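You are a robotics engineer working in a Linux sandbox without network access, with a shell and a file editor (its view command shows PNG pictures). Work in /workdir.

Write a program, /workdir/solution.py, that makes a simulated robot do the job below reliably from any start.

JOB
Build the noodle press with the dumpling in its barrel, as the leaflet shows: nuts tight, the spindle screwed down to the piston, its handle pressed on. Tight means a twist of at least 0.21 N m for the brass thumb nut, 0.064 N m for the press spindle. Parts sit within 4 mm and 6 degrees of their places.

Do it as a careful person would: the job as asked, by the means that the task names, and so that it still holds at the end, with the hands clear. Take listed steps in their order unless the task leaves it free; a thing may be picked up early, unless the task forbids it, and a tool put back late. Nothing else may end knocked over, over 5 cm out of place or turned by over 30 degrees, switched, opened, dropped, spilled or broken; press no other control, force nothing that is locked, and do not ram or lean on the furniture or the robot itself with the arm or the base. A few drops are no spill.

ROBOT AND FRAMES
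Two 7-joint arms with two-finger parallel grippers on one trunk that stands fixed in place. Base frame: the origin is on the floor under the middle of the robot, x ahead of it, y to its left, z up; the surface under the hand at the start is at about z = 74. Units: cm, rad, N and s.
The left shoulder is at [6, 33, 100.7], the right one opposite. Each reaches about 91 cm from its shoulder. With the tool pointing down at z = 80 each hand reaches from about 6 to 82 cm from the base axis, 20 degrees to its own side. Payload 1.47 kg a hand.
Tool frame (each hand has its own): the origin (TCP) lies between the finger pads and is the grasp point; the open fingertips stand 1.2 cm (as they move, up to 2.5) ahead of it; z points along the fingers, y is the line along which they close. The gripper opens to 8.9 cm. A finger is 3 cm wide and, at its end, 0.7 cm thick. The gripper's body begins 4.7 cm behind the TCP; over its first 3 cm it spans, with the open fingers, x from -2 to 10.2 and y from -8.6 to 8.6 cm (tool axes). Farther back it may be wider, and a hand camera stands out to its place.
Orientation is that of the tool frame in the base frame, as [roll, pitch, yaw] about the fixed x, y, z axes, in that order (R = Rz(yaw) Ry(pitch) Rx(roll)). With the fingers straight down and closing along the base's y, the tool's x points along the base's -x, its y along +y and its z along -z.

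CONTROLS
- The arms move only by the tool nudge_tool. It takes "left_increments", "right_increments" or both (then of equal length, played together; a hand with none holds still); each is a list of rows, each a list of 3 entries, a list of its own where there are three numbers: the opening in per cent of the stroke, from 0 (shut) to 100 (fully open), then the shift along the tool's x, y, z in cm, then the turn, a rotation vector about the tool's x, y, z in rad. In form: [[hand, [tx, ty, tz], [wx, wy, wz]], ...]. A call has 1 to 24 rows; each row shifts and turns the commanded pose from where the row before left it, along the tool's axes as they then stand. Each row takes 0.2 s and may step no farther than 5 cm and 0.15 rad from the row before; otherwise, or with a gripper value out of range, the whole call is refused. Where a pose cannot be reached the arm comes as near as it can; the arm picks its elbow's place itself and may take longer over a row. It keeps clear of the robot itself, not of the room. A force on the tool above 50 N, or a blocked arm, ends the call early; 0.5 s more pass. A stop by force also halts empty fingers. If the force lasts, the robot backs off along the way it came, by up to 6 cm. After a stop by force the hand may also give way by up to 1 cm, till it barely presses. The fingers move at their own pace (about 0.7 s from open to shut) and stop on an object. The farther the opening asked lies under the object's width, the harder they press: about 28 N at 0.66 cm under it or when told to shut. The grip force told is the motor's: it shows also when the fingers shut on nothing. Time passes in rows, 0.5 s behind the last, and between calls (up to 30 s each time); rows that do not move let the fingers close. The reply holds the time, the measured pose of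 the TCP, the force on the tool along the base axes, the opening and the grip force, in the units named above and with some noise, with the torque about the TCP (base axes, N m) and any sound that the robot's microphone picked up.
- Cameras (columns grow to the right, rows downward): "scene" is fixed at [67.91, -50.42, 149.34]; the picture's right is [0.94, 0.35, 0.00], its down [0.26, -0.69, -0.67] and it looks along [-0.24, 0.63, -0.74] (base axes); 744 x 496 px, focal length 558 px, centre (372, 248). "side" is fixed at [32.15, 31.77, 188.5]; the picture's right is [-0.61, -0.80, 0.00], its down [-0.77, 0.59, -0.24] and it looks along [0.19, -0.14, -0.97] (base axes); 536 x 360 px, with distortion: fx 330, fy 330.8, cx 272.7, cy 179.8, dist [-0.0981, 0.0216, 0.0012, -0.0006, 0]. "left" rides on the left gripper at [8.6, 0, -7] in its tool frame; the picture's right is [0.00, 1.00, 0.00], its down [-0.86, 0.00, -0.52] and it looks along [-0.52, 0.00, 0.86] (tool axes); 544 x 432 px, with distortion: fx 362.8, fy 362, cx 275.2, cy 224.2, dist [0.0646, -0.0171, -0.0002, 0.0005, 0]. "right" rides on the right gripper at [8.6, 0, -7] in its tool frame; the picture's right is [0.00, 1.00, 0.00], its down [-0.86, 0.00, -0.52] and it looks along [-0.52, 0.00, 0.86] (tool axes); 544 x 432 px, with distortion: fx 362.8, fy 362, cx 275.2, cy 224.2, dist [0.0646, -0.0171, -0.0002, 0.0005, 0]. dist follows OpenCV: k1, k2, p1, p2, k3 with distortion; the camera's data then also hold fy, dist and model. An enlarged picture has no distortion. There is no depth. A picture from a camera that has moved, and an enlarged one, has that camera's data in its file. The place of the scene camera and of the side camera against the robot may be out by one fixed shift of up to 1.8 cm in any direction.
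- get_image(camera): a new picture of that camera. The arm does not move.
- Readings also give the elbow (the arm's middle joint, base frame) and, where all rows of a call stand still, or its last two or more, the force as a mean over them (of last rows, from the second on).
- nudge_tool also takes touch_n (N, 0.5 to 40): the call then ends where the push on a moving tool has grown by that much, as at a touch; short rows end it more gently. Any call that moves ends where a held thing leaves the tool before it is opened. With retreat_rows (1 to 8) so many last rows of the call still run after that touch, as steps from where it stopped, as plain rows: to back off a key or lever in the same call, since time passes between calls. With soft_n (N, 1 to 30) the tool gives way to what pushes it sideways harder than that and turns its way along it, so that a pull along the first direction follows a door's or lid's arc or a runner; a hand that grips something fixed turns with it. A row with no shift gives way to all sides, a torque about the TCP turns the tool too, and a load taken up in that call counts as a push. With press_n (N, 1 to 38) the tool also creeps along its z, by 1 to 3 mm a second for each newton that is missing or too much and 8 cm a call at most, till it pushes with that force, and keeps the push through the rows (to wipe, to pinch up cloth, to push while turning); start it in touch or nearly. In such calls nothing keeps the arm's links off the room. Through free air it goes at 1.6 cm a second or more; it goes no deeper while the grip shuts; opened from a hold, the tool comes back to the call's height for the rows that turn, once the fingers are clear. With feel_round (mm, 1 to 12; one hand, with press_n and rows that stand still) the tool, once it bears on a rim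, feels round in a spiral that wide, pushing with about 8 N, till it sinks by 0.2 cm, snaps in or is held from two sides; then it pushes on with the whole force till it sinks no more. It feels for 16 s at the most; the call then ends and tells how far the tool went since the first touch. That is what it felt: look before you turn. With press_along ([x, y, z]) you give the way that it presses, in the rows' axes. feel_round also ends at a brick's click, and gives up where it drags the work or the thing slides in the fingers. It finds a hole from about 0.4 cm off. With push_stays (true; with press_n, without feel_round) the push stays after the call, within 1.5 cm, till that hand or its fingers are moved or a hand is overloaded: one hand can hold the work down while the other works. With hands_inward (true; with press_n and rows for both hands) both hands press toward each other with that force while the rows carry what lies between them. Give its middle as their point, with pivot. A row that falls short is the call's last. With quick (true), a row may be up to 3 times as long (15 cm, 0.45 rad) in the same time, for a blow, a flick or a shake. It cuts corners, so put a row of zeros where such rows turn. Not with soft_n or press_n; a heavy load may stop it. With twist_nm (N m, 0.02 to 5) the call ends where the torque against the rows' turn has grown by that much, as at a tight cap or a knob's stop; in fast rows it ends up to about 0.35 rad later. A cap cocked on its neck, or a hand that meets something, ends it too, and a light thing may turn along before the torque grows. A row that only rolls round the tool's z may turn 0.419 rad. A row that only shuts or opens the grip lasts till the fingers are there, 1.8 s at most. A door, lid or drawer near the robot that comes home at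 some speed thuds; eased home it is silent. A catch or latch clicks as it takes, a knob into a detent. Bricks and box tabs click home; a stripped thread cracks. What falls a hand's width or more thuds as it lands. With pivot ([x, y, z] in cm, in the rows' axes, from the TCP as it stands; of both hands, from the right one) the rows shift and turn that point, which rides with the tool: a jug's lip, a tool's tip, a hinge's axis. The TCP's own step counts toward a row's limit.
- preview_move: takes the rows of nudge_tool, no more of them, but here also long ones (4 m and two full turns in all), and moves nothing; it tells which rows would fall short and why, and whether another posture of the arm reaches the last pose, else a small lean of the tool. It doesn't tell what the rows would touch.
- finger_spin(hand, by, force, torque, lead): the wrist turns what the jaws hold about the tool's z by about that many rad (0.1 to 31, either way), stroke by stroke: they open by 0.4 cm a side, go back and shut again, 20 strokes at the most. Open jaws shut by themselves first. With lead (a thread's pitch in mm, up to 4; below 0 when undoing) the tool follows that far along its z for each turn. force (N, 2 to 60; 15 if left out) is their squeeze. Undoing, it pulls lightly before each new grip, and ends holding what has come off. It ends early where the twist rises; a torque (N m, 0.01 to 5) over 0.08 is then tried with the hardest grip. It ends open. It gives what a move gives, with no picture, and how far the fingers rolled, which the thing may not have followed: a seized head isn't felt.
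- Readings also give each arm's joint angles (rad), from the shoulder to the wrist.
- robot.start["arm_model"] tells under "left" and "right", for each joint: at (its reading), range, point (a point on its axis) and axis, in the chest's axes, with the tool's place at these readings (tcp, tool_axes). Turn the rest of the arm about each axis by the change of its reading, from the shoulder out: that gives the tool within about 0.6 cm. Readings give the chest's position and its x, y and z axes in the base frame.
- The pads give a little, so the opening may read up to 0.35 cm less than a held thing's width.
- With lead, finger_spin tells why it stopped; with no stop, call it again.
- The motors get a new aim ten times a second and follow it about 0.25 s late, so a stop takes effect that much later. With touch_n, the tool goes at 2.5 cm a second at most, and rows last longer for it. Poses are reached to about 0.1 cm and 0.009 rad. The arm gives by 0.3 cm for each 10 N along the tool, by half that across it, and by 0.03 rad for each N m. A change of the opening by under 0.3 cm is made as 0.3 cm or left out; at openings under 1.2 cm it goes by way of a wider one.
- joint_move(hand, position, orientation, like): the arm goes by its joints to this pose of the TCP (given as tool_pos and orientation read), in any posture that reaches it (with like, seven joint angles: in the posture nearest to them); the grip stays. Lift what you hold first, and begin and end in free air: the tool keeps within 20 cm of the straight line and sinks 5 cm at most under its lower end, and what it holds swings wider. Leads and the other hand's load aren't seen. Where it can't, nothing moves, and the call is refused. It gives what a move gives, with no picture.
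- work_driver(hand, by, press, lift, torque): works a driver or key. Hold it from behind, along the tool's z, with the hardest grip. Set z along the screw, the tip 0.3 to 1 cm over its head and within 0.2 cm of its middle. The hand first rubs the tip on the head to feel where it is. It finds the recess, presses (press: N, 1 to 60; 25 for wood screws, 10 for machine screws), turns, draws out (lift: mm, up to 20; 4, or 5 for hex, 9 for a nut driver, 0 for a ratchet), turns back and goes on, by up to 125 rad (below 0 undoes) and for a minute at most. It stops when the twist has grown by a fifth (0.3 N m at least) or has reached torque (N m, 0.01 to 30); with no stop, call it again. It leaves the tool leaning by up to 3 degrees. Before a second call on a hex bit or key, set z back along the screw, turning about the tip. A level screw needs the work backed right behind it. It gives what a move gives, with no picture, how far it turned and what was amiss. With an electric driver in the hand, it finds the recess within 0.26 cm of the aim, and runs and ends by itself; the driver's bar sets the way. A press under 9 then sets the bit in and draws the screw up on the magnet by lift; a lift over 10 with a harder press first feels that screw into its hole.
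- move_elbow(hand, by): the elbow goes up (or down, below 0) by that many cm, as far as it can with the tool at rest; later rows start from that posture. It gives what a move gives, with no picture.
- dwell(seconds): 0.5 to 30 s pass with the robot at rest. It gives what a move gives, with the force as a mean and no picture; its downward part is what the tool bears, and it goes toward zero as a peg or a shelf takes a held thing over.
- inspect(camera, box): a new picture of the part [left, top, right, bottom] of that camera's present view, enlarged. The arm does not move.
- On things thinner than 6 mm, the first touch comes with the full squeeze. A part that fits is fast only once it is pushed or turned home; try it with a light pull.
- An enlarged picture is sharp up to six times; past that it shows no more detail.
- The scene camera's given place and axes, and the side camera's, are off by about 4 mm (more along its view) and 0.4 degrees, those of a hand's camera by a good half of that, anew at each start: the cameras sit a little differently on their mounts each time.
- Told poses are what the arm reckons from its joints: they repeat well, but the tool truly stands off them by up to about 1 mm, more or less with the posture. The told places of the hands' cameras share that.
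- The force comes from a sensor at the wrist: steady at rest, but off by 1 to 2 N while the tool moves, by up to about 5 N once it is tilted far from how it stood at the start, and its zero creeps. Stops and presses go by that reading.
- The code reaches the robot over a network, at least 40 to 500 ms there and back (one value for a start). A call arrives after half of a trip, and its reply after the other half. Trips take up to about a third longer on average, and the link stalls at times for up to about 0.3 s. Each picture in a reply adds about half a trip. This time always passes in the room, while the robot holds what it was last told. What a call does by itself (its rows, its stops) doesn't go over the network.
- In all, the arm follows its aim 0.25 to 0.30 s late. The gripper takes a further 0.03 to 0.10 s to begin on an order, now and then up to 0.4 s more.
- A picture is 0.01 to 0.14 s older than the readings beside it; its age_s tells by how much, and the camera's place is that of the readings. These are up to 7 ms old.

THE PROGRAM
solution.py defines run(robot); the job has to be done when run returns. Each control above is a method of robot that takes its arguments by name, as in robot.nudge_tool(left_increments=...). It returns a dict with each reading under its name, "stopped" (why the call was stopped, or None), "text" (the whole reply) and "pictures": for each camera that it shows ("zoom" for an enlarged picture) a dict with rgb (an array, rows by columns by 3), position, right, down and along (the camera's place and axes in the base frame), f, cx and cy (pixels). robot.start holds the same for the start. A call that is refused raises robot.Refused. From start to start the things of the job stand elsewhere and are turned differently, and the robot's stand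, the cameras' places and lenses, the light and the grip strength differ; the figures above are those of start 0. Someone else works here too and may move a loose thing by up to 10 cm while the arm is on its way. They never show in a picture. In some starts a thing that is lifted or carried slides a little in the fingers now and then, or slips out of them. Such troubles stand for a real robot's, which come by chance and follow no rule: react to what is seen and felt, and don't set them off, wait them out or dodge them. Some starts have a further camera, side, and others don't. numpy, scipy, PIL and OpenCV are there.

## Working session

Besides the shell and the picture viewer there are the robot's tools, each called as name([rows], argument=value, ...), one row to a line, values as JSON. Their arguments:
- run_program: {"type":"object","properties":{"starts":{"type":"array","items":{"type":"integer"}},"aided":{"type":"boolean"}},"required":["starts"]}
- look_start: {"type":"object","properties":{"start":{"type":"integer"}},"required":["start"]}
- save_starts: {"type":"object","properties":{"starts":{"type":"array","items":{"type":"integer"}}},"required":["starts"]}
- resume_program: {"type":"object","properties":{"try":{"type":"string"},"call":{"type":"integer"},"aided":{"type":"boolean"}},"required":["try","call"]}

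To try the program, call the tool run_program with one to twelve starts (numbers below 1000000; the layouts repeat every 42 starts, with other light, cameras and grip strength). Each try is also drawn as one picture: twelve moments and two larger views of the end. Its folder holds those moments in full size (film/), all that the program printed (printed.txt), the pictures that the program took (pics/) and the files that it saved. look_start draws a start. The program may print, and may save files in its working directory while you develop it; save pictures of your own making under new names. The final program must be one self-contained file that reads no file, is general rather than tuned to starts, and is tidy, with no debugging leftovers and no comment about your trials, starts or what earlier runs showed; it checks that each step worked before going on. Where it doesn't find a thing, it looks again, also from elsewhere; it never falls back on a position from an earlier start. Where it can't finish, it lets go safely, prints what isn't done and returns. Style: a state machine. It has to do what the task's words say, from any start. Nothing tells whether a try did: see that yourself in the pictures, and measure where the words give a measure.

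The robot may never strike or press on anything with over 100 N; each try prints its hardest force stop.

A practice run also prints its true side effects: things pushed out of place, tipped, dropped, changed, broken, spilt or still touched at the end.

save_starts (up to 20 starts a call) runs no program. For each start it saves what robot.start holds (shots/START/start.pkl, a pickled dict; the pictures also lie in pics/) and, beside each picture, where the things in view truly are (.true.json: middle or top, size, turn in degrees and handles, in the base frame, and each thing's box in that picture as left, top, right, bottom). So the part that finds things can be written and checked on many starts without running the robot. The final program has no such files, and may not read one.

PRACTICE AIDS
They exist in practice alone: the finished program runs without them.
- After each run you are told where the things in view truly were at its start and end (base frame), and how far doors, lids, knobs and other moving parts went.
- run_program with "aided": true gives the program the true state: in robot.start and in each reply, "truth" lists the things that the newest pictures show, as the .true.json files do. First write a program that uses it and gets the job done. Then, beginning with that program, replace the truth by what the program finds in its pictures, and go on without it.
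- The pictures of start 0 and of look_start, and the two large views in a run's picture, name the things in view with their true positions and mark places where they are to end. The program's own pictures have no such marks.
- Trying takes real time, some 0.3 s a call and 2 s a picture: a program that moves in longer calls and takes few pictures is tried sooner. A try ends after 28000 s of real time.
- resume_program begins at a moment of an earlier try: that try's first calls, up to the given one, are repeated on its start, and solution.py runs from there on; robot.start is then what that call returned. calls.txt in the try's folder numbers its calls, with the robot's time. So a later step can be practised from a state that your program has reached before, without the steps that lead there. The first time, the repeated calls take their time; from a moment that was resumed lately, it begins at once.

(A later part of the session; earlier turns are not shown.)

```bash
cd /workdir; cat tools/lg.sh; grep -n "^[A-Z]\|jump" runs/058_start141/log.txt | head -80; echo; bash tools/lg.sh 058_start141 70 142 | cut -c1-230
```

```text
#!/bin/bash
# lg.sh RUN FROMCALL TOCALL
awk -v a=${2:-0} -v b=${3:-99999} '/^   #[0-9]+/{n=substr($1,2)+0} n>=a&&n<=b' /workdir/runs/$1/log.txt | sed -e "s/; the commanded pose now lies on the row's line, as far along as the tool got//" -e 's/the force on the tool changed by as much as was asked/TOUCH/' -e 's/; the commanded pose is now the measured one//' -e 's/  */ /g' -e 's/\[ /[/g' -e 's/ \]/]/g' -e 's/(\(left\|right\) hand)//' -e "s/'//g"| grep -v "get_i"
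1:SURVEY dish call 0 t 0 
49:CHOOSE dish call 27 t 57 
50:REACH dish call 27 t 57 left lean 1 facing 345->0 
60:GRASP dish call 32 t 84 
64:ALIGN dish call 35 t 89 
75:SEAT dish call 39 t 97 
80:RELEASE dish call 42 t 103 
82:CHECK dish call 43 t 105 
90:CHOOSE leg call 46 t 109 
91:REACH leg call 46 t 109 left lean 30 facing 300->300 
101:GRASP leg call 51 t 117 
105:ALIGN leg call 54 t 125 
115:SEAT leg call 58 t 132 
121:RELEASE leg call 62 t 143 
123:CHECK leg call 63 t 146 
131:CHOOSE leg call 66 t 147 
132:REACH leg call 66 t 147 right lean 30 facing 315->315 
143:GRASP leg call 72 t 159 
147:ALIGN leg call 75 t 167 
157:SEAT leg call 79 t 177 
216:TROUBLE it does not go in
217:RECOVER leg call 137 t 322 
221:TROUBLE the right hand fell short: None
222:RECOVER leg call 140 t 325 
224:GAUGE leg call 141 t 326 
229:ALIGN leg call 145 t 340 
240:SEAT leg call 150 t 348 
299:TROUBLE it does not go in

 TRUE press leg [72.2, -11.0, 84.4] -90.0 0 [74.5, 94.4]
 track leg d[0.01 -0.06 0.] r[0. 0. 0.] -> [72.24 -11.08 74.5] yaw 0.0 like 0.71
 #71 [159.3] R nudge 3 p[68.92 -7.71 98.63] f[-0.1 -0.2 -0.4] t[0.01 -0.03 0.01] w5.5 g0.1 q[0.06 1.21 1.51] 
 TRUE press leg [72.2, -11.0, 84.4] -90.0 0 [74.5, 94.4]
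 track leg d[-0.03 0.03 0.] r[0. 0. 0.] -> [72.21 -11.06 74.5] yaw 0.0 like 0.84
GRASP leg call 72 t 159 
 #73 [163.9] R nudge 19 {touch_n: 7} p[71.82 -10.71 91.26] f[0.2 -0.1 0.] t[0.01 0. -0.01] w5.5 g0.0 q[0.03 1.28 1.53] 
 #74 [165.1] R nudge 1 p[71.82 -10.67 91.17] f[0.1 0. -0.4] t[-0.03 -0.03 0.] w0.74 g28.2 q[0.03 1.27 1.53] 
 #75 [166.7] R nudge 5 p[71.84 -10.68 94.63] f[-0.1 -0.1 -1.8] t[0. -0.03 0.] w0.74 g28.2 q[0.03 1.22 1.49] 
ALIGN leg call 75 t 167 
 #76 [171.1] R nudge 19 p[60.43 19.93 99.44] f[0. -0.1 -1.8] t[0.03 0.01 0.] w0.74 g27.9 q[0.76 1.09 -0.48] 
 TRUE press leg [60.6, 20.5, 92.8] 31.0 0 [82.8, 102.7]
 track leg d[0. 0.02 0.] r[0.08 0.03 -0.] -> [60.64 20.55 82.78] yaw 120.7 like 0.54
 track foot+ d[-0.05 0.39 -0.] r[0. 0. -3.27] -> [61.22 15.41 74.] yaw -2.6 like 0.57
 #78 [176.6] R nudge 22 {touch_n: 7} p[57.7 21.22 94.84] f[0.3 -0.3 -1.2] t[0.03 0.04 0.03] w0.74 g28.2 q[0.74 1.28 -0.34] 
 TRUE press leg [57.8, 21.8, 88.2] 27.0 0 [78.2, 98.1]
 track leg d[-0.03 0.03 0.04] r[-0.14 0.17 0.] -> [57.8 21.74 78.21] yaw 117.3 like 0.57
SEAT leg call 79 t 177 
 #80 [178.0] R nudge 3 {touch_n: 7} p[57.77 21.29 94.37] f[-0.1 -0.4 -1.7] t[0.06 -0.01 0.] w0.74 g27.7 q[0.74 1.28 -0.34] 
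 #81 [180.6] R nudge 16 {touch_n: 5} p[57.78 21.29 93.83] f[0. -0.2 0.7] t[0.04 0.01 0.] w0.74 g28.0 q[0.73 1.29 -0.34] stopped in row 10 : TOUCH
 #82 [182.1] R nudge 3 {touch_n: 7} p[57.66 21.34 94.3] f[-0.1 -0.2 -1.6] t[0.03 0. 0.] w0.74 g28.7 q[0.73 1.3 -0.34] 
 #83 [184.7] R nudge 15 {touch_n: 5} p[57.72 21.31 93.85] f[-0.1 -0.2 0.5] t[0.07 0.01 0.] w0.74 g27.1 q[0.73 1.31 -0.34] stopped in row 10 : TOUCH
 #84 [186.2] R nudge 3 {touch_n: 7} p[57.86 21.09 94.31] f[0. 0. -1.7] t[0.02 0. -0.01] w0.74 g28.0 q[0.73 1.29 -0.35] 
 #85 [188.6] R nudge 15 {touch_n: 5} p[57.84 21.14 93.85] f[0.3 -0.4 0.1] t[0.15 0. 0.02] w0.74 g27.5 q[0.72 1.3 -0.35] stopped in row 9 : TOUCH
 #86 [190.1] R nudge 3 {touch_n: 7} p[57.66 21.15 94.35] f[0. -0.4 -1.7] t[0.07 -0.01 0.] w0.74 g27.4 q[0.74 1.3 -0.36] 
 #87 [192.8] R nudge 16 {touch_n: 5} p[57.59 21.25 93.83] f[0.2 -0.3 0.5] t[0.1 -0.02 0.01] w0.74 g27.9 q[0.73 1.31 -0.36] stopped in row 11 : TOUCH
 #88 [194.3] R nudge 3 {touch_n: 7} p[57.95 21.15 94.3] f[0.2 -0.5 -1.7] t[0.08 0.03 0.02] w0.74 g27.9 q[0.73 1.29 -0.35] 
 #89 [197.0] R nudge 15 {touch_n: 5} p[57.95 21.2 93.84] f[0.2 -0.2 0.5] t[0.06 0. 0.01] w0.74 g27.7 q[0.72 1.29 -0.35] stopped in row 11 : TOUCH
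 #90 [198.4] R nudge 3 {touch_n: 7} p[57.7 21.05 94.3] f[0.1 -0.2 -1.6] t[0.03 0.02 0.01] w0.74 g28.0 q[0.72 1.3 -0.35] 
 #91 [201.2] R nudge 15 {touch_n: 5} p[57.67 21.05 93.83] f[0.2 -0.1 0.2] t[0.1 -0.02 0.01] w0.74 g27.7 q[0.72 1.31 -0.35] stopped in row 11 : TOUCH
 #92 [202.6] R nudge 3 {touch_n: 7} p[57.88 21.36 94.29] f[-0.1 -0.6 -1.6] t[0.08 0. 0.] w0.74 g28.2 q[0.72 1.29 -0.35] 
 #93 [205.3] R nudge 15 {touch_n: 5} p[57.86 21.4 93.82] f[0.2 -0.1 0.2] t[0.07 -0.04 -0.01] w0.74 g28.2 q[0.72 1.3 -0.35] stopped in row 11 : TOUCH
 #94 [206.8] R nudge 3 {touch_n: 7} p[57.72 21.1 94.37] f[0.1 -0.1 -1.5] t[0.03 0.01 0.] w0.74 g27.8 q[0.68 1.33 -0.27] 
 #95 [209.7] R nudge 16 {touch_n: 5} p[57.73 21.16 93.82] f[0.5 -0.1 0.3] t[0.07 0.03 0.02] w0.74 g27.9 q[0.68 1.33 -0.27] stopped in row 11 : TOUCH
 #96 [211.3] R nudge 4 {touch_n: 7} p[57.89 21.15 94.33] f[0.1 -0.3 -1.6] t[0.04 0.02 0.01] w0.74 g27.4 q[0.74 1.25 -0.45] 
 #97 [213.9] R nudge 15 {touch_n: 5} p[57.81 21.23 93.85] f[0.2 0.3 0.1] t[0.05 0.03 0.01] w0.74 g27.9 q[0.74 1.26 -0.44] stopped in row 10 : TOUCH
 #98 [215.6] R nudge 4 {touch_n: 7} p[57.7 21.2 94.35] f[0.2 -0.2 -1.6] t[0.04 0.04 0.01] w0.74 g28.7 q[0.63 1.34 -0.18] 
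 #99 [218.2] R nudge 16 {touch_n: 5} p[57.69 21.26 93.82] f[0.2 -0.1 0.4] t[0.07 -0.06 0.] w0.74 g27.7 q[0.63 1.35 -0.18] stopped in row 10 : TOUCH
 #100 [219.9] R nudge 4 {touch_n: 7} p[57.83 21.15 94.36] f[0.1 -0.2 -1.4] t[0.02 0.02 0.] w0.74 g27.9 q[0.76 1.22 -0.53] 
 #101 [222.7] R nudge 16 {touch_n: 5} p[57.81 21.16 93.85] f[0.2 0. 0.2] t[0.14 -0.02 -0.01] w0.74 g27.7 q[0.76 1.24 -0.54] stopped in row 11 : TOUCH
 #102 [224.5] R nudge 5 {touch_n: 7} p[57.66 21.29 94.24] f[-0.2 0.1 -1.7] t[0.02 -0.01 -0.01] w0.74 g27.7 q[0.58 1.35 -0.09] 
 #103 [227.3] R nudge 15 {touch_n: 5} p[57.71 21.28 93.85] f[0.4 -0.2 0.2] t[0.14 -0.02 0.02] w0.74 g27.7 q[0.58 1.36 -0.09] stopped in row 11 : TOUCH
 #104 [229.3] R nudge 6 {touch_n: 7} p[57.86 21.18 94.28] f[0.1 -0.3 -1.5] t[0.05 0.01 0.] w0.74 g27.6 q[0.78 1.18 -0.62] 
 #105 [231.9] R nudge 15 {touch_n: 5} p[57.92 21.18 93.86] f[0.3 0. 0.4] t[0.07 0.01 0.01] w0.74 g28.0 q[0.77 1.18 -0.62] stopped in row 10 : TOUCH
 #106 [234.0] R nudge 6 {touch_n: 7} p[57.53 21.24 94.34] f[0.3 -0.2 -1.9] t[0.06 0.03 0.02] w0.74 g27.7 q[0.52 1.39 0.] 
 #107 [236.8] R nudge 16 {touch_n: 5} p[57.6 21.27 93.85] f[0.2 0.1 0.6] t[0.07 -0.04 0.] w0.74 g28.0 q[0.51 1.39 0.] stopped in row 11 : TOUCH
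 #108 [239.1] R nudge 7 {touch_n: 7} p[57.92 21.2 94.37] f[0.1 -0.4 -1.5] t[0.07 0.01 0.01] w0.74 g27.7 q[0.79 1.13 -0.72] 
 #109 [241.7] R nudge 16 {touch_n: 5} p[57.89 21.19 93.84] f[0.5 0.3 0.1] t[0.12 0.05 0.03] w0.74 g27.9 q[0.79 1.15 -0.72] stopped in row 10 : TOUCH
 #110 [244.0] R nudge 7 {touch_n: 7} p[57.61 21.27 94.26] f[0. -0.2 -1.4] t[0.03 0.01 0.] w0.74 g28.1 q[0.45 1.38 0.09] 
 #111 [246.8] R nudge 15 {touch_n: 5} p[57.64 21.32 93.85] f[0.5 -0.1 0.1] t[0.11 -0.03 0.02] w0.74 g27.7 q[0.45 1.38 0.09] stopped in row 11 : TOUCH
 #112 [249.2] R nudge 8 {touch_n: 7} p[57.99 21.16 94.32] f[0.2 -0.2 -1.4] t[0.02 0.03 0.02] w0.74 g27.5 q[0.79 1.07 -0.81] 
 #113 [251.7] R nudge 15 {touch_n: 5} p[58.01 21.19 93.81] f[0. 0.1 0.3] t[0.07 -0.01 0.01] w0.74 g27.9 q[0.79 1.08 -0.81] stopped in row 9 : TOUCH
 #114 [254.2] R nudge 8 {touch_n: 7} p[57.46 21.33 94.35] f[0.1 0. -1.7] t[0.02 0. 0.] w0.74 g28.6 q[0.39 1.39 0.18] 
 #115 [257.1] R nudge 16 {touch_n: 5} p[57.5 21.33 93.84] f[0.4 0. 0.3] t[0.04 0. 0.] w0.74 g27.6 q[0.39 1.39 0.18] stopped in row 11 : TOUCH
 #116 [259.7] R nudge 9 {touch_n: 7} p[58. 21.17 94.34] f[0.2 -0.4 -1.3] t[0.04 0.03 0.02] w0.74 g27.9 q[0.78 1. -0.89] 
 #117 [262.6] R nudge 16 {touch_n: 5} p[58.05 21.18 93.86] f[0.1 0.2 0.4] t[0.07 -0.02 0.] w0.74 g28.2 q[0.78 1.01 -0.89] stopped in row 11 : TOUCH
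 #118 [265.2] R nudge 9 {touch_n: 7} p[57.45 21.37 94.23] f[-0.1 -0.1 -1.8] t[0.04 -0.02 0.] w0.74 g27.9 q[0.33 1.39 0.25] 
 #119 [268.0] R nudge 15 {touch_n: 5} p[57.53 21.38 93.86] f[0.2 -0.1 0.2] t[0.1 -0.03 0.01] w0.74 g27.6 q[0.33 1.4 0.25] stopped in row 11 : TOUCH
 #120 [270.8] R nudge 10 {touch_n: 7} p[58.08 21.19 94.3] f[0.2 -0.3 -1.6] t[0.06 0.03 0.01] w0.74 g27.7 q[0.77 0.92 -0.97] 
 #121 [273.4] R nudge 15 {touch_n: 5} p[58.02 21.17 93.85] f[0.2 -0.1 0.3] t[0.09 -0.02 0.] w0.74 g28.4 q[0.77 0.94 -0.97] stopped in row 10 : TOUCH
 #122 [276.3] R nudge 10 {touch_n: 7} p[57.51 21.43 94.28] f[0. -0.2 -1.7] t[0.05 0. 0.01] w0.74 g27.7 q[0.27 1.38 0.34] 
 #123 [279.1] R nudge 15 {touch_n: 5} p[57.47 21.41 93.83] f[0.4 0.1 0.1] t[0.08 -0.06 0.01] w0.74 g28.1 q[0.26 1.39 0.34] stopped in row 11 : TOUCH
 #124 [282.1] R nudge 11 {touch_n: 7} p[58.14 21.19 94.32] f[0. -0.4 -1.5] t[0.06 0.01 0.] w0.74 g27.4 q[0.76 0.81 -1.05] 
 #125 [284.6] R nudge 15 {touch_n: 5} p[58.11 21.2 93.85] f[0. 0.3 0.6] t[0.02 0.03 0.02] w0.74 g28.1 q[0.76 0.82 -1.05] stopped in row 9 : TOUCH
 #126 [287.6] R nudge 11 {touch_n: 7} p[57.42 21.44 94.27] f[0.3 -0.5 -1.4] t[0.06 0.05 0.03] w0.74 g27.5 q[0.2 1.37 0.43] 
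 #127 [290.5] R nudge 15 {touch_n: 5} p[57.44 21.45 93.85] f[0.4 0.4 0.2] t[0.08 -0.08 -0.01] w0.74 g28.1 q[0.2 1.38 0.43] stopped in row 12 : TOUCH
 #128 [293.8] R nudge 12 {touch_n: 7} p[58.16 21.21 94.27] f[0.5 0.1 -1.3] t[-0.01 0.06 0.03] w0.74 g27.8 q[0.75 0.64 -1.13] 
 #129 [296.6] R nudge 15 {touch_n: 5} p[58.13 21.26 93.86] f[0.2 0.2 0.3] t[0.07 0.02 0.01] w0.74 g27.7 q[0.75 0.68 -1.13] stopped in row 11 : TOUCH
 #130 [299.8] R nudge 12 {touch_n: 7} p[57.46 21.42 94.29] f[0.1 -0.3 -1.8] t[0.06 -0.01 0.01] w0.74 g28.5 q[0.14 1.36 0.51] 
 #131 [302.4] R nudge 15 {touch_n: 5} p[57.46 21.4 93.86] f[0.4 0.2 0.1] t[0.07 -0.05 0.] w0.74 g28.2 q[0.14 1.37 0.51] stopped in row 10 : TOUCH
 #132 [305.9] R nudge 12 {touch_n: 7} p[58.04 21.23 94.24] f[0.3 -0.3 -1.5] t[0.06 0.04 0.01] w0.74 g28.1 q[0.73 0.55 -1.18] 
 #133 [308.4] R nudge 15 {touch_n: 5} p[58.15 21.22 93.83] f[0.3 0.2 0.4] t[0.04 0.04 0.02] w0.74 g27.5 q[0.73 0.56 -1.18] stopped in row 10 : TOUCH
 #134 [311.9] R nudge 13 {touch_n: 7} p[57.35 21.48 94.37] f[0.1 -0.3 -1.8] t[0.06 -0.01 0.01] w0.74 g27.2 q[0.09 1.35 0.59] 
 #135 [314.7] R nudge 16 {touch_n: 5} p[57.37 21.49 93.85] f[0.5 0. 0.2] t[0.11 -0.06 0.01] w0.74 g27.8 q[0.08 1.35 0.59] stopped in row 11 : TOUCH
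 #136 [317.9] R nudge 13 {touch_n: 7} p[58.1 21.15 94.86] f[0.4 -0.1 -1.6] t[0.02 0.07 0.03] w0.74 g27.5 q[0.7 0.38 -1.19] right hand out of reach, approached as far as the arm can: row 12 (row 12: the arm is stretched; short by 0
 #137 [321.7] R nudge 21 {touch_n: 5} p[58.13 21.11 93.86] f[0.1 0. 0.3] t[0.1 0.02 0.] w0.74 g27.7 q[0.67 0.58 -1.2] stopped in row 16 : TOUCH
TROUBLE it does not go in
RECOVER leg call 137 t 322 
 #138 [323.1] R nudge 5 p[57.91 21.03 95.82] f[0.1 -0.4 -1.7] t[0.07 0.02 0.] w0.74 g27.6 q[0.65 0.36 -1.19] right hand out of reach, approached as far as the arm can: row 4 (row 4: the arm is stretched; short by 0.8 cm and 0.0 ra
 #139 [323.9] R nudge 2 p[57.85 20.95 96.07] f[0.5 0. -1.4] t[0.01 0.07 0.03] w0.74 g28.3 q[0.65 0.34 -1.19] right hand out of reach, approached as far as the arm can: row 1 (row 1: the arm is stretched; short by 0.5 cm and 0.0 ra
 #140 [324.7] R nudge 2 p[57.84 20.96 96.45] f[0.1 0.1 -1.8] t[0.02 0.02 0.02] w0.74 g27.8 q[0.65 0.35 -1.19] right hand out of reach, approached as far as the arm can: row 1 (row 1: the arm is stretched; short by 0.3 cm and 0.0 r
TROUBLE the right hand fell short: None
RECOVER leg call 140 t 325 
 #141 [325.9] R nudge 2 p[57.7 20.81 97.34] f[0.1 -0.1 -1.5] t[0.03 0.02 0.01] w0.74 g27.7 q[0.56 0.48 -1.2] 
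GAUGE leg call 141 t 326 
 #142 [327.9] R nudge 7 p[55.25 20.09 97.27] f[0.1 -0.2 -1.5] t[0.03 0.01 0.] w0.74 g28.0 q[0.41 1.43 -0.52] 
```

```bash
cd /workdir; grep -n "^[A-Z]\|jump" runs/058_start121/log.txt | head -80; echo; bash tools/lg.sh 058_start121 84 125 | cut -c1-230
```

```text
1:SURVEY dish call 0 t 0 
49:CHOOSE dish call 27 t 64 
50:REACH dish call 27 t 64 left lean 1 facing 345->0 
60:GRASP dish call 32 t 92 
64:ALIGN dish call 35 t 97 
75:SEAT dish call 39 t 106 
80:RELEASE dish call 42 t 113 
82:CHECK dish call 43 t 115 
90:CHOOSE leg call 46 t 119 
91:REACH leg call 46 t 119 left lean 0 facing 285->15 
101:GRASP leg call 51 t 128 
105:ALIGN leg call 54 t 136 
116:SEAT leg call 58 t 144 
122:RELEASE leg call 62 t 155 
124:CHECK leg call 63 t 158 
132:CHOOSE leg call 66 t 161 
133:REACH leg call 66 t 161 left lean 15 facing 300->210 
143:GRASP leg call 71 t 170 
147:ALIGN leg call 74 t 178 
158:SEAT leg call 78 t 187 
164:RELEASE leg call 82 t 198 
166:CHECK leg call 83 t 201 
175:CHOOSE leg call 86 t 203 
176:REACH leg call 86 t 203 left lean 15 facing 330->150 
186:GRASP leg call 91 t 211 
190:ALIGN leg call 94 t 220 
201:SEAT leg call 98 t 229 
260:TROUBLE it does not go in
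261:RECOVER leg call 156 t 376 
263:GAUGE leg call 157 t 378 
268:ALIGN leg call 161 t 393 
278:SEAT leg call 165 t 399 
337:TROUBLE it does not go in
338:RECOVER leg call 223 t 543 
340:GAUGE leg call 224 t 544 
345:ALIGN leg call 228 t 559 
350:  jump leg [-0.65 -0.46  0.01] in ALIGN (call 230)
356:SEAT leg call 232 t 566 

 TRUE press leg [52.6, 36.2, 85.4] -61.0 0 [75.5, 95.4]
 #85 [203.4] L nudge 6 p[52.71 36.77 109.57] f[0. -0.1 -0.3] t[-0.02 -0.03 0.01] w5.53 g0.0 q[-0.06 2.12 -1.08] 
 TRUE press leg [52.6, 36.2, 85.4] -61.0 0 [75.5, 95.4]
 track foot+ d[-0.03 -0.01 -0.] r[0. 0. 0.38] -> [56.2 29.95 74.] yaw 0.4 like 0.72
 track leg d[-0.03 0.04 -0.07] r[0.23 0.1 0.] -> [52.52 36.2 75.43] yaw 120.4 like 0.63
 track leg d[0.04 -0.01 0.] r[0.24 -0.27 0.] -> [63.43 29.98 75.5] yaw 0.4 like 0.51
CHOOSE leg call 86 t 203 
REACH leg call 86 t 203 left lean 15 facing 330->150 
 #87 [206.0] L nudge 1 p[52.7 36.78 109.54] f[0. -0.2 -0.2] t[-0.01 -0.03 0.01] w5.53 g0.1 q[-0.06 2.12 -1.08] 
 #88 [209.4] L nudge 13 p[64.72 -1.92 102.42] f[0.1 -0.2 -0.2] t[0. -0.02 0.01] w5.53 g0.1 q[0.34 1.22 0.12] 
 TRUE press leg [66.9, -3.1, 84.4] -90.0 0 [74.5, 94.4]
 track leg d[-0.09 -0.06 0.] r[0. 0. 0.] -> [66.89 -3.16 74.5] yaw 0.0 like 0.45
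 #90 [211.4] L nudge 3 p[64.72 -1.92 99.44] f[0.1 -0.1 -0.1] t[-0.02 -0.02 0.] w5.53 g0.1 q[0.34 1.31 0.12] 
 TRUE press leg [66.9, -3.1, 84.4] -90.0 0 [74.5, 94.4]
 track leg d[0.04 -0.02 0.] r[0. 0. 0.] -> [66.93 -3.19 74.5] yaw 0.0 like 0.49
GRASP leg call 91 t 211 
 #92 [216.3] L nudge 19 {touch_n: 7} p[66.72 -3.01 91.06] f[0.2 0. -0.3] t[-0.02 0. 0.] w5.53 g0.1 q[0.3 1.31 0.15] 
 #93 [217.7] L nudge 1 p[66.72 -2.99 91.04] f[0.1 -0.2 -0.1] t[-0.02 0. 0.] w0.8 g27.3 q[0.3 1.32 0.15] 
 #94 [219.6] L nudge 5 p[66.71 -2.97 94.58] f[0. -0.1 -2.] t[-0.02 -0.04 0.01] w0.8 g27.7 q[0.3 1.26 0.13] 
ALIGN leg call 94 t 220 
 #95 [223.0] L nudge 12 p[52.44 23.47 102.14] f[0.2 -0.1 -1.7] t[0. 0.01 0.01] w0.8 g28.0 q[0.12 2.1 0.9] 
 TRUE press leg [52.6, 23.6, 95.5] -22.0 0 [85.6, 105.5]
 track leg d[0.08 -0.09 -0.01] r[-0.16 -0.39 -0.] -> [52.66 23.55 85.59] yaw 60.5 like 0.53
 track foot+ d[0.02 0.02 -0.] r[0. 0. -0.16] -> [56.22 29.97 74.] yaw 0.2 like 0.68
 #97 [228.7] L nudge 21 {touch_n: 7} p[52.45 23.5 94.63] f[-0.2 0. -1.7] t[-0.01 -0.05 0.] w0.8 g27.8 q[0.12 2.25 0.95] 
 TRUE press leg [52.7, 23.6, 88.0] -22.0 0 [78.1, 98.0]
 track leg d[0.03 -0.01 -0.01] r[0.26 -0.11 -0.01] -> [52.69 23.59 78.07] yaw 60.4 like 0.63
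 track foot+ d[0.01 0.01 -0.] r[0. 0. 0.2] -> [56.23 29.98 74.] yaw 0.4 like 0.72
SEAT leg call 98 t 229 
 #99 [230.9] L nudge 3 {touch_n: 7} p[52.37 23.56 94.27] f[0.1 -0.3 -1.6] t[0.01 0. 0.02] w0.8 g28.2 q[0.12 2.26 0.97] 
 #100 [234.2] L nudge 16 {touch_n: 5} p[52.44 23.55 93.54] f[0.2 -0.3 0.] t[0.05 0.01 0.01] w0.8 g27.7 q[0.12 2.27 0.97] stopped in row 13 : TOUCH
 #101 [235.9] L nudge 3 {touch_n: 7} p[52.27 23.46 94.28] f[0.2 -0.2 -1.8] t[0.01 0. 0.02] w0.8 g27.8 q[0.12 2.25 0.96] 
 #102 [238.6] L nudge 16 {touch_n: 5} p[52.35 23.43 93.79] f[0.2 0. 0.4] t[0. -0.03 0.01] w0.8 g27.5 q[0.13 2.26 0.97] stopped in row 10 : TOUCH
 #103 [240.2] L nudge 3 {touch_n: 7} p[52.41 23.71 94.28] f[0.3 -0.3 -1.6] t[0.02 0.01 0.02] w0.8 g28.1 q[0.12 2.26 0.96] 
 #104 [243.4] L nudge 16 {touch_n: 5} p[52.51 23.74 93.53] f[0.4 -0.6 -0.1] t[-0.1 -0.08 0.] w0.8 g28.1 q[0.12 2.27 0.97] stopped in row 12 : TOUCH
 #105 [245.2] L nudge 3 {touch_n: 7} p[52.45 23.46 94.25] f[0.2 -0.3 -1.7] t[0.02 0. 0.02] w0.8 g27.5 q[0.13 2.26 0.97] 
 #106 [247.8] L nudge 15 {touch_n: 5} p[52.42 23.46 93.76] f[0.4 -0.2 -0.1] t[-0.04 -0.06 0.01] w0.8 g28.1 q[0.13 2.27 0.97] stopped in row 9 : TOUCH
 #107 [249.5] L nudge 3 {touch_n: 7} p[52.28 23.71 94.29] f[0.2 -0.1 -1.8] t[0.01 0.01 0.01] w0.8 g27.9 q[0.12 2.25 0.96] 
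 #108 [252.1] L nudge 16 {touch_n: 5} p[52.34 23.69 93.78] f[0.3 0. -0.4] t[-0.01 -0.06 0.02] w0.8 g27.5 q[0.12 2.26 0.96] stopped in row 10 : TOUCH
 #109 [253.8] L nudge 3 {touch_n: 7} p[52.47 23.68 94.19] f[0.1 0. -1.5] t[-0.02 0. 0.01] w0.8 g27.7 q[0.12 2.25 0.95] 
 #110 [256.7] L nudge 15 {touch_n: 5} p[52.58 23.66 93.74] f[0.3 0.1 0.1] t[0.01 0. 0.01] w0.8 g27.8 q[0.12 2.26 0.96] stopped in row 11 : TOUCH
 #111 [258.3] L nudge 3 {touch_n: 7} p[52.16 23.63 94.27] f[0.1 -0.2 -1.8] t[0.01 -0.01 0.01] w0.8 g28.2 q[0.13 2.27 0.96] 
 #112 [261.1] L nudge 16 {touch_n: 5} p[52.23 23.55 93.76] f[0.2 -0.1 -0.2] t[0.01 -0.02 0.02] w0.8 g27.5 q[0.13 2.27 0.97] stopped in row 11 : TOUCH
 #113 [262.8] L nudge 3 {touch_n: 7} p[52.32 23.6 94.18] f[0.1 -0.1 -1.5] t[-0.01 0. 0.01] w0.8 g27.9 q[0.12 2.27 0.88] 
 #114 [265.7] L nudge 15 {touch_n: 5} p[52.39 23.6 93.75] f[0.1 0. 0.3] t[0.02 0.01 0.01] w0.8 g27.9 q[0.12 2.28 0.89] stopped in row 11 : TOUCH
 #115 [267.6] L nudge 4 {touch_n: 7} p[52.35 23.56 94.22] f[0.1 -0.2 -1.7] t[0.01 -0.01 0.02] w0.8 g27.7 q[0.13 2.25 1.04] 
 #116 [270.3] L nudge 15 {touch_n: 5} p[52.29 23.61 93.76] f[0.3 0.2 0.] t[0.03 -0.06 0.01] w0.8 g28.0 q[0.13 2.26 1.04] stopped in row 10 : TOUCH
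 #117 [272.2] L nudge 4 {touch_n: 7} p[52.34 23.58 94.21] f[0.1 -0.2 -1.7] t[0. -0.01 0.01] w0.8 g27.6 q[0.11 2.29 0.79] 
 #118 [275.1] L nudge 15 {touch_n: 5} p[52.41 23.58 93.76] f[0.2 0. -0.1] t[0.02 -0.02 0.01] w0.8 g27.5 q[0.11 2.29 0.8] stopped in row 11 : TOUCH
 #119 [276.9] L nudge 4 {touch_n: 7} p[52.36 23.5 94.25] f[0.2 0.2 -1.7] t[-0.04 0. 0.01] w0.8 g28.0 q[0.14 2.23 1.11] 
 #120 [279.5] L nudge 15 {touch_n: 5} p[52.46 23.52 93.76] f[0. 0.2 -0.1] t[-0.01 0.01 0.01] w0.8 g28.5 q[0.14 2.24 1.12] stopped in row 9 : TOUCH
 #121 [281.6] L nudge 5 {touch_n: 7} p[52.26 23.67 94.28] f[0.3 0. -1.9] t[-0.02 0.03 0.02] w0.8 g28.2 q[0.1 2.3 0.7] 
 #122 [284.3] L nudge 16 {touch_n: 5} p[52.37 23.67 93.77] f[0.2 0.1 -0.1] t[0.01 -0.03 0.01] w0.8 g28.1 q[0.1 2.3 0.71] stopped in row 10 : TOUCH
 #123 [286.4] L nudge 5 {touch_n: 7} p[52.35 23.51 94.26] f[0. -0.2 -1.7] t[0.02 -0.01 0.02] w0.8 g28.4 q[0.15 2.21 1.2] 
 #124 [289.1] L nudge 15 {touch_n: 5} p[52.36 23.53 93.75] f[0.1 0. 0.1] t[0. 0.02 0.02] w0.8 g27.6 q[0.15 2.22 1.2] stopped in row 10 : TOUCH
 #125 [291.4] L nudge 6 {touch_n: 7} p[52.33 23.66 94.35] f[0.1 0. -1.8] t[-0.02 -0.02 0.01] w0.77 g28.1 q[0.1 2.31 0.62] 
```

```bash
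cd /workdir; bash tools/lg.sh 058_start121 156 182 | cut -c1-200; echo ...; bash tools/lg.sh 058_start121 222 296 | cut -c1-200 | grep -v "touch_n: 7"
```

```text
 #156 [376.5] L nudge 15 {touch_n: 5} p[52.6 23.44 93.88] f[0. -0.2 -0.2] t[0.05 -0.01 0.03] w0.77 g28.1 q[0.23 2.06 1.77] stopped in row 9 : TOUCH
TROUBLE it does not go in
RECOVER leg call 156 t 376 
 #157 [378.3] L nudge 5 p[52.53 23.49 97.21] f[-0.1 -0.1 -1.9] t[0.02 -0.03 0.01] w0.77 g28.1 q[0.23 2. 1.74] 
GAUGE leg call 157 t 378 
 #158 [380.7] L nudge 8 p[55.14 22.07 97.11] f[0.1 -0.5 -1.8] t[0.01 -0.03 0.02] w0.77 g28.6 q[0.21 2.11 0.96] 
 #159 [386.4] L nudge 24 {touch_n: 5} p[55.14 22.13 94.34] f[0.1 -0.2 -1.9] t[0.02 -0.02 0.03] w0.77 g27.6 q[0.21 2.15 0.98] 
 #160 [392.1] L nudge 24 {touch_n: 5} p[55.13 22.07 92.07] f[0.4 0.1 -0.1] t[0.05 -0.03 0.02] w0.77 g28.0 q[0.2 2.19 1.02] stopped in row 24 : TOUCH
 #161 [393.3] L nudge 2 p[55.1 22.11 97.22] f[0.3 -0.1 -2.] t[0.02 0.01 0.03] w0.77 g27.6 q[0.21 2.1 0.96] 
ALIGN leg call 161 t 393 
 #162 [394.7] L nudge 3 p[52.46 23.55 99.42] f[0.2 -0.3 -1.9] t[0.03 0. 0.03] w0.77 g27.8 q[0.19 2.17 0.91] 
 TRUE press leg [52.4, 23.5, 92.7] -16.0 4 [82.7, 102.7]
 track leg d[0. 0. 0.] r[0. 0. 0.] -> [52.68 23.75 82.75] yaw 60.5 like 0.00
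 track foot+ d[-0.03 -0.03 -0.] r[0. 0. -0.25] -> [56.2 29.96 74.] yaw 0.2 like 0.68
 #164 [399.0] L nudge 14 {touch_n: 7} p[52.48 23.6 94.81] f[0.1 -0.1 -1.8] t[0. 0. 0.02] w0.77 g27.9 q[0.2 2.25 0.94] 
 TRUE press leg [52.4, 23.6, 88.1] -16.0 4 [78.1, 98.1]
 track leg d[0. 0. 0.] r[0. 0. 0.] -> [52.69 23.79 78.14] yaw 60.0 like 0.00
SEAT leg call 165 t 399 
 #166 [400.9] L nudge 3 {touch_n: 7} p[52.42 23.57 94.4] f[0.2 0. -1.7] t[-0.01 0. 0.02] w0.77 g28.5 q[0.19 2.26 0.93] 
 #167 [403.7] L nudge 16 {touch_n: 5} p[52.45 23.56 93.86] f[0.3 0. 0.1] t[0.03 -0.02 0.03] w0.77 g27.7 q[0.19 2.27 0.94] stopped in row 11 : TOUCH
 #168 [405.4] L nudge 3 {touch_n: 7} p[52.26 23.49 94.32] f[0. 0. -1.7] t[-0.01 -0.03 0.02] w0.77 g27.7 q[0.2 2.27 0.96] 
 #169 [408.2] L nudge 15 {touch_n: 5} p[52.3 23.4 93.86] f[0.2 0. 0.] t[0.04 0.02 0.03] w0.77 g27.7 q[0.2 2.27 0.97] stopped in row 10 : TOUCH
 #170 [409.9] L nudge 3 {touch_n: 7} p[52.44 23.77 94.39] f[0.3 -0.2 -1.7] t[0.01 0.01 0.03] w0.77 g28.3 q[0.19 2.27 0.94] 
 #171 [412.8] L nudge 16 {touch_n: 5} p[52.46 23.81 93.85] f[0. 0.2 -0.1] t[0.02 -0.04 0.02] w0.77 g28.0 q[0.19 2.28 0.94] stopped in row 11 : TOUCH
 #172 [414.4] L nudge 3 {touch_n: 7} p[52.41 23.37 94.34] f[0.1 -0.1 -1.8] t[0. -0.02 0.03] w0.77 g27.5 q[0.2 2.26 0.95] 
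 #173 [417.3] L nudge 15 {touch_n: 5} p[52.41 23.38 93.87] f[0.1 -0.2 0.1] t[-0.01 0.01 0.02] w0.77 g27.9 q[0.2 2.27 0.96] stopped in row 11 : TOUCH
 #174 [419.0] L nudge 3 {touch_n: 7} p[52.31 23.78 94.31] f[0.1 -0.2 -1.8] t[0.01 -0.01 0.03] w0.77 g28.7 q[0.19 2.26 0.94] 
 #175 [421.9] L nudge 15 {touch_n: 5} p[52.42 23.72 93.86] f[0.1 0.1 -0.2] t[0.01 -0.01 0.02] w0.77 g28.1 q[0.19 2.26 0.95] stopped in row 11 : TOUCH
 #176 [423.6] L nudge 3 {touch_n: 7} p[52.51 23.6 94.41] f[0.2 0. -1.7] t[-0.02 -0.01 0.03] w0.77 g28.2 q[0.2 2.26 0.94] 
 #177 [426.4] L nudge 16 {touch_n: 5} p[52.48 23.59 93.84] f[0.2 0.1 -0.2] t[0.04 -0.03 0.03] w0.77 g27.9 q[0.2 2.27 0.95] stopped in row 10 : TOUCH
 #178 [428.0] L nudge 3 {touch_n: 7} p[52.23 23.63 94.34] f[0.2 0. -1.9] t[0. 0.01 0.03] w0.77 g27.6 q[0.19 2.27 0.94] 
 #179 [430.9] L nudge 15 {touch_n: 5} p[52.15 23.56 93.84] f[0.4 0.1 0.1] t[0.07 -0.01 0.03] w0.77 g27.7 q[0.2 2.28 0.95] stopped in row 11 : TOUCH
 #180 [432.6] L nudge 3 {touch_n: 7} p[52.38 23.66 94.4] f[0.2 0.1 -1.7] t[-0.04 0.01 0.02] w0.77 g27.6 q[0.18 2.28 0.86] 
 #181 [435.5] L nudge 16 {touch_n: 5} p[52.5 23.63 93.87] f[0.3 0.2 0.] t[0.02 -0.01 0.02] w0.77 g27.6 q[0.18 2.28 0.87] stopped in row 11 : TOUCH
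 #182 [437.1] L nudge 3 {touch_n: 7} p[52.32 23.54 94.34] f[0.2 -0.2 -1.8] t[0.01 0. 0.03] w0.77 g27.9 q[0.2 2.25 1.03] 
...
 #223 [543.0] L nudge 16 {touch_n: 5} p[52.55 23.52 94.21] f[0.2 0. 0.1] t[-0.02 -0.01 0.03] w0.77 g27.7 q[0.27 2.07 1.77] stopped in row 7 : TOUCH
TROUBLE it does not go in
RECOVER leg call 223 t 543 
 #224 [544.5] L nudge 4 p[52.44 23.52 97.4] f[0.1 0. -1.9] t[0. 0.01 0.03] w0.77 g27.8 q[0.27 2.02 1.74] 
GAUGE leg call 224 t 544 
 #225 [546.9] L nudge 8 p[55.1 22.07 97.04] f[0.3 0. -1.5] t[-0.02 0.03 0.03] w0.77 g28.1 q[0.24 2.11 0.95] 
 #226 [552.5] L nudge 24 {touch_n: 5} p[55.01 22.12 94.29] f[0.2 -0.1 -1.8] t[0. 0. 0.03] w0.77 g28.0 q[0.24 2.15 0.98] 
 #227 [557.5] L nudge 24 {touch_n: 5} p[55.01 22.08 92.41] f[0.2 0.1 0.1] t[0.03 -0.01 0.03] w0.77 g27.3 q[0.24 2.18 1.01] stopped in row 21 : TOUCH
 #228 [558.7] L nudge 2 p[55.01 22.1 97.58] f[0.5 -0.1 -1.9] t[0. 0.04 0.04] w0.77 g27.9 q[0.24 2.1 0.95] 
ALIGN leg call 228 t 559 
 #229 [560.3] L nudge 4 p[52.42 23.59 102.72] f[0.2 -0.2 -2.] t[0.02 -0.01 0.04] w0.77 g28.0 q[0.22 2.1 0.87] 
 TRUE press leg [52.2, 23.5, 95.7] -15.0 5 [85.7, 105.7]
 track leg d[-0.65 -0.46 0.01] r[-0.16 -0. -0.] -> [51.98 23.28 85.72] yaw 60.2 like 0.37
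 jump leg [-0.65 -0.46 0.01] in ALIGN (call 230)
 track foot+ d[0.01 -0.01 -0.] r[0. 0. 0.01] -> [56.2 29.95 74.] yaw 0.2 like 0.66
 TRUE press leg [52.9, 23.8, 88.0] -15.0 5 [78.0, 98.1]
 track leg d[0.18 0.12 -0.04] r[0.27 -0.39 -0.] -> [52.82 23.74 78.05] yaw 60.2 like 0.39
SEAT leg call 232 t 566 
 #234 [571.0] L nudge 15 {touch_n: 5} p[52.95 23.93 94.18] f[0.4 -0.1 0.1] t[0. 0.04 0.04] w0.77 g27.5 q[0.22 2.25 0.94] stopped in row 11 : TOUCH
 #236 [575.6] L nudge 15 {touch_n: 5} p[52.71 23.77 94.2] f[0.2 0.1 0.] t[0.03 0.02 0.04] w0.77 g27.7 q[0.22 2.25 0.94] stopped in row 11 : TOUCH
 #238 [580.4] L nudge 15 {touch_n: 5} p[53.03 24.07 94.16] f[0.3 0. 0.1] t[0.04 0. 0.04] w0.77 g28.1 q[0.21 2.25 0.93] stopped in row 11 : TOUCH
 #240 [584.9] L nudge 15 {touch_n: 5} p[52.97 23.84 94.18] f[0.2 0.2 0.1] t[0.01 0.03 0.03] w0.77 g27.8 q[0.22 2.24 0.93] stopped in row 10 : TOUCH
 #242 [589.5] L nudge 16 {touch_n: 5} p[52.83 24.04 94.18] f[0.2 0.1 0.2] t[0.01 0.04 0.04] w0.77 g27.7 q[0.22 2.25 0.94] stopped in row 11 : TOUCH
 #244 [594.2] L nudge 15 {touch_n: 5} p[52.9 23.9 94.16] f[0.4 0.2 0.] t[0.04 -0.01 0.03] w0.77 g27.7 q[0.22 2.26 0.94] stopped in row 11 : TOUCH
 #246 [598.8] L nudge 16 {touch_n: 5} p[52.8 23.88 94.19] f[0.2 0. 0.1] t[0.04 0. 0.03] w0.77 g27.7 q[0.22 2.25 0.94] stopped in row 11 : TOUCH
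 #248 [603.5] L nudge 15 {touch_n: 5} p[52.87 23.95 94.17] f[0.2 0.2 0.] t[0.03 0.03 0.03] w0.77 g27.5 q[0.21 2.27 0.84] stopped in row 11 : TOUCH
 #250 [608.3] L nudge 16 {touch_n: 5} p[52.82 23.94 94.16] f[0.2 0. 0.1] t[0.04 0.02 0.04] w0.77 g27.8 q[0.22 2.24 1.02] stopped in row 11 : TOUCH
 #252 [613.2] L nudge 16 {touch_n: 5} p[52.97 23.88 94.16] f[0.3 0.1 0.2] t[0.04 -0.01 0.03] w0.77 g27.9 q[0.2 2.27 0.78] stopped in row 11 : TOUCH
 #254 [618.1] L nudge 15 {touch_n: 5} p[52.8 24.02 94.18] f[0.1 0. 0.2] t[0.04 0.02 0.03] w0.77 g28.1 q[0.23 2.23 1.1] stopped in row 11 : TOUCH
 #256 [623.1] L nudge 15 {touch_n: 5} p[52.88 23.82 94.17] f[0.3 -0.1 0.1] t[0.06 -0.03 0.04] w0.77 g27.7 q[0.19 2.29 0.69] stopped in row 11 : TOUCH
 #258 [628.2] L nudge 15 {touch_n: 5} p[52.8 23.9 94.17] f[0.2 0. 0.2] t[0.06 -0.02 0.04] w0.77 g27.9 q[0.24 2.21 1.18] stopped in row 10 : TOUCH
 #260 [633.5] L nudge 15 {touch_n: 5} p[52.95 23.92 94.16] f[0.2 -0.1 0.3] t[0.06 -0.04 0.04] w0.77 g28.1 q[0.18 2.29 0.59] stopped in row 11 : TOUCH
 #262 [638.8] L nudge 16 {touch_n: 5} p[52.83 23.95 94.16] f[0.1 -0.1 0.2] t[0.02 0.04 0.04] w0.77 g27.4 q[0.24 2.2 1.25] stopped in row 11 : TOUCH
 #264 [644.1] L nudge 15 {touch_n: 5} p[52.85 23.84 94.14] f[0.3 0. 0.] t[0.07 -0.08 0.03] w0.77 g28.1 q[0.17 2.31 0.49] stopped in row 10 : TOUCH
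 #266 [650.0] L nudge 16 {touch_n: 5} p[52.82 24.06 94.17] f[0.1 -0.1 0.1] t[0.02 0.02 0.04] w0.77 g27.2 q[0.25 2.18 1.34] stopped in row 12 : TOUCH
 #268 [655.5] L nudge 15 {touch_n: 5} p[52.89 23.77 94.15] f[0.3 -0.2 0.1] t[0.07 -0.03 0.04] w0.77 g28.1 q[0.16 2.31 0.41] stopped in row 10 : TOUCH
 #270 [661.3] L nudge 16 {touch_n: 5} p[52.76 24.06 94.14] f[0.2 -0.3 0.1] t[0.03 0.03 0.04] w0.77 g28.2 q[0.25 2.16 1.4] stopped in row 11 : TOUCH
 #272 [667.3] L nudge 15 {touch_n: 5} p[52.92 23.73 94.15] f[0.4 0. 0.1] t[0.05 -0.04 0.03] w0.77 g27.7 q[0.15 2.32 0.31] stopped in row 11 : TOUCH
 #274 [673.5] L nudge 15 {touch_n: 5} p[52.77 24.03 94.13] f[0.1 -0.1 0.3] t[0.01 0.03 0.03] w0.77 g27.3 q[0.26 2.15 1.48] stopped in row 12 : TOUCH
 #276 [679.6] L nudge 15 {touch_n: 5} p[52.93 23.74 94.12] f[0.6 -0.2 0.1] t[0.01 -0.06 0.03] w0.77 g28.1 q[0.14 2.32 0.22] stopped in row 11 : TOUCH
 #278 [685.7] L nudge 16 {touch_n: 5} p[52.72 24.03 94.13] f[0.1 -0.1 0.2] t[0.02 0.05 0.03] w0.77 g27.9 q[0.26 2.13 1.55] stopped in row 12 : TOUCH
 #280 [692.1] L nudge 16 {touch_n: 5} p[52.98 23.74 94.11] f[0.3 -0.2 0.] t[0.01 -0.08 0.03] w0.77 g27.7 q[0.12 2.33 0.11] stopped in row 11 : TOUCH
 #282 [698.5] L nudge 16 {touch_n: 5} p[52.67 23.99 94.11] f[-0.1 -0.3 0.4] t[0.02 0.02 0.02] w0.77 g28.0 q[0.26 2.11 1.62] stopped in row 11 : TOUCH
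 #284 [705.1] L nudge 15 {touch_n: 5} p[52.92 23.73 94.12] f[0.6 -0.4 -0.1] t[0.02 -0.03 0.03] w0.77 g27.8 q[0.11 2.33 0.02] stopped in row 12 : TOUCH
 #286 [711.5] L nudge 15 {touch_n: 5} p[52.6 24.04 94.1] f[0.1 -0.2 0.3] t[0.01 -0.01 0.02] w0.77 g28.3 q[0.27 2.1 1.69] stopped in row 11 : TOUCH
 #288 [718.4] L nudge 15 {touch_n: 5} p[53.03 23.68 94.1] f[0.6 -0.3 0.2] t[0. -0.01 0.02] w0.77 g28.4 q[0.1 2.32 -0.07] stopped in row 12 : TOUCH
 #290 [725.9] L nudge 15 {touch_n: 5} p[52.53 23.95 93.33] f[0.2 -0.4 -1.5] t[-0.03 0.04 0.04] w0.77 g28.0 q[0.26 2.09 1.77] 
 #291 [729.5] L nudge 16 {touch_n: 4} p[52.53 23.93 92.42] f[0.2 -0.2 0.] t[-0.02 0. 0.02] w0.77 g28.2 q[0.26 2.1 1.78] stopped in row 14 : TOUCH
 #292 [731.5] L nudge 6 p[52.49 23.98 92.44] f[0.1 0.1 2.7] t[-0.01 -0.01 0.03] w0.77 g27.5 q[0.26 2.09 1.82] 
 gap -0.10
 #294 [733.8] L nudge 1 p[52.48 23.98 92.44] f[0.3 -0.4 0.] t[0.03 0.02 0.04] w1.19 g0.0 q[0.26 2.09 1.82] 
 #295 [735.0] L dwell {seconds: 0.5} p[52.48 23.98 92.44] f[0.3 -0.3 0.] t[0.02 0.03 0.04] w1.19 g0.0 q[0.26 2.09 1.82] 
 #296 [737.4] L nudge 6 p[51.97 21.78 100.65] f[0.2 -0.2 -0.2] t[0.01 0.01 0.02] w5.53 g0.0 q[0.28 1.93 1.79] 
```

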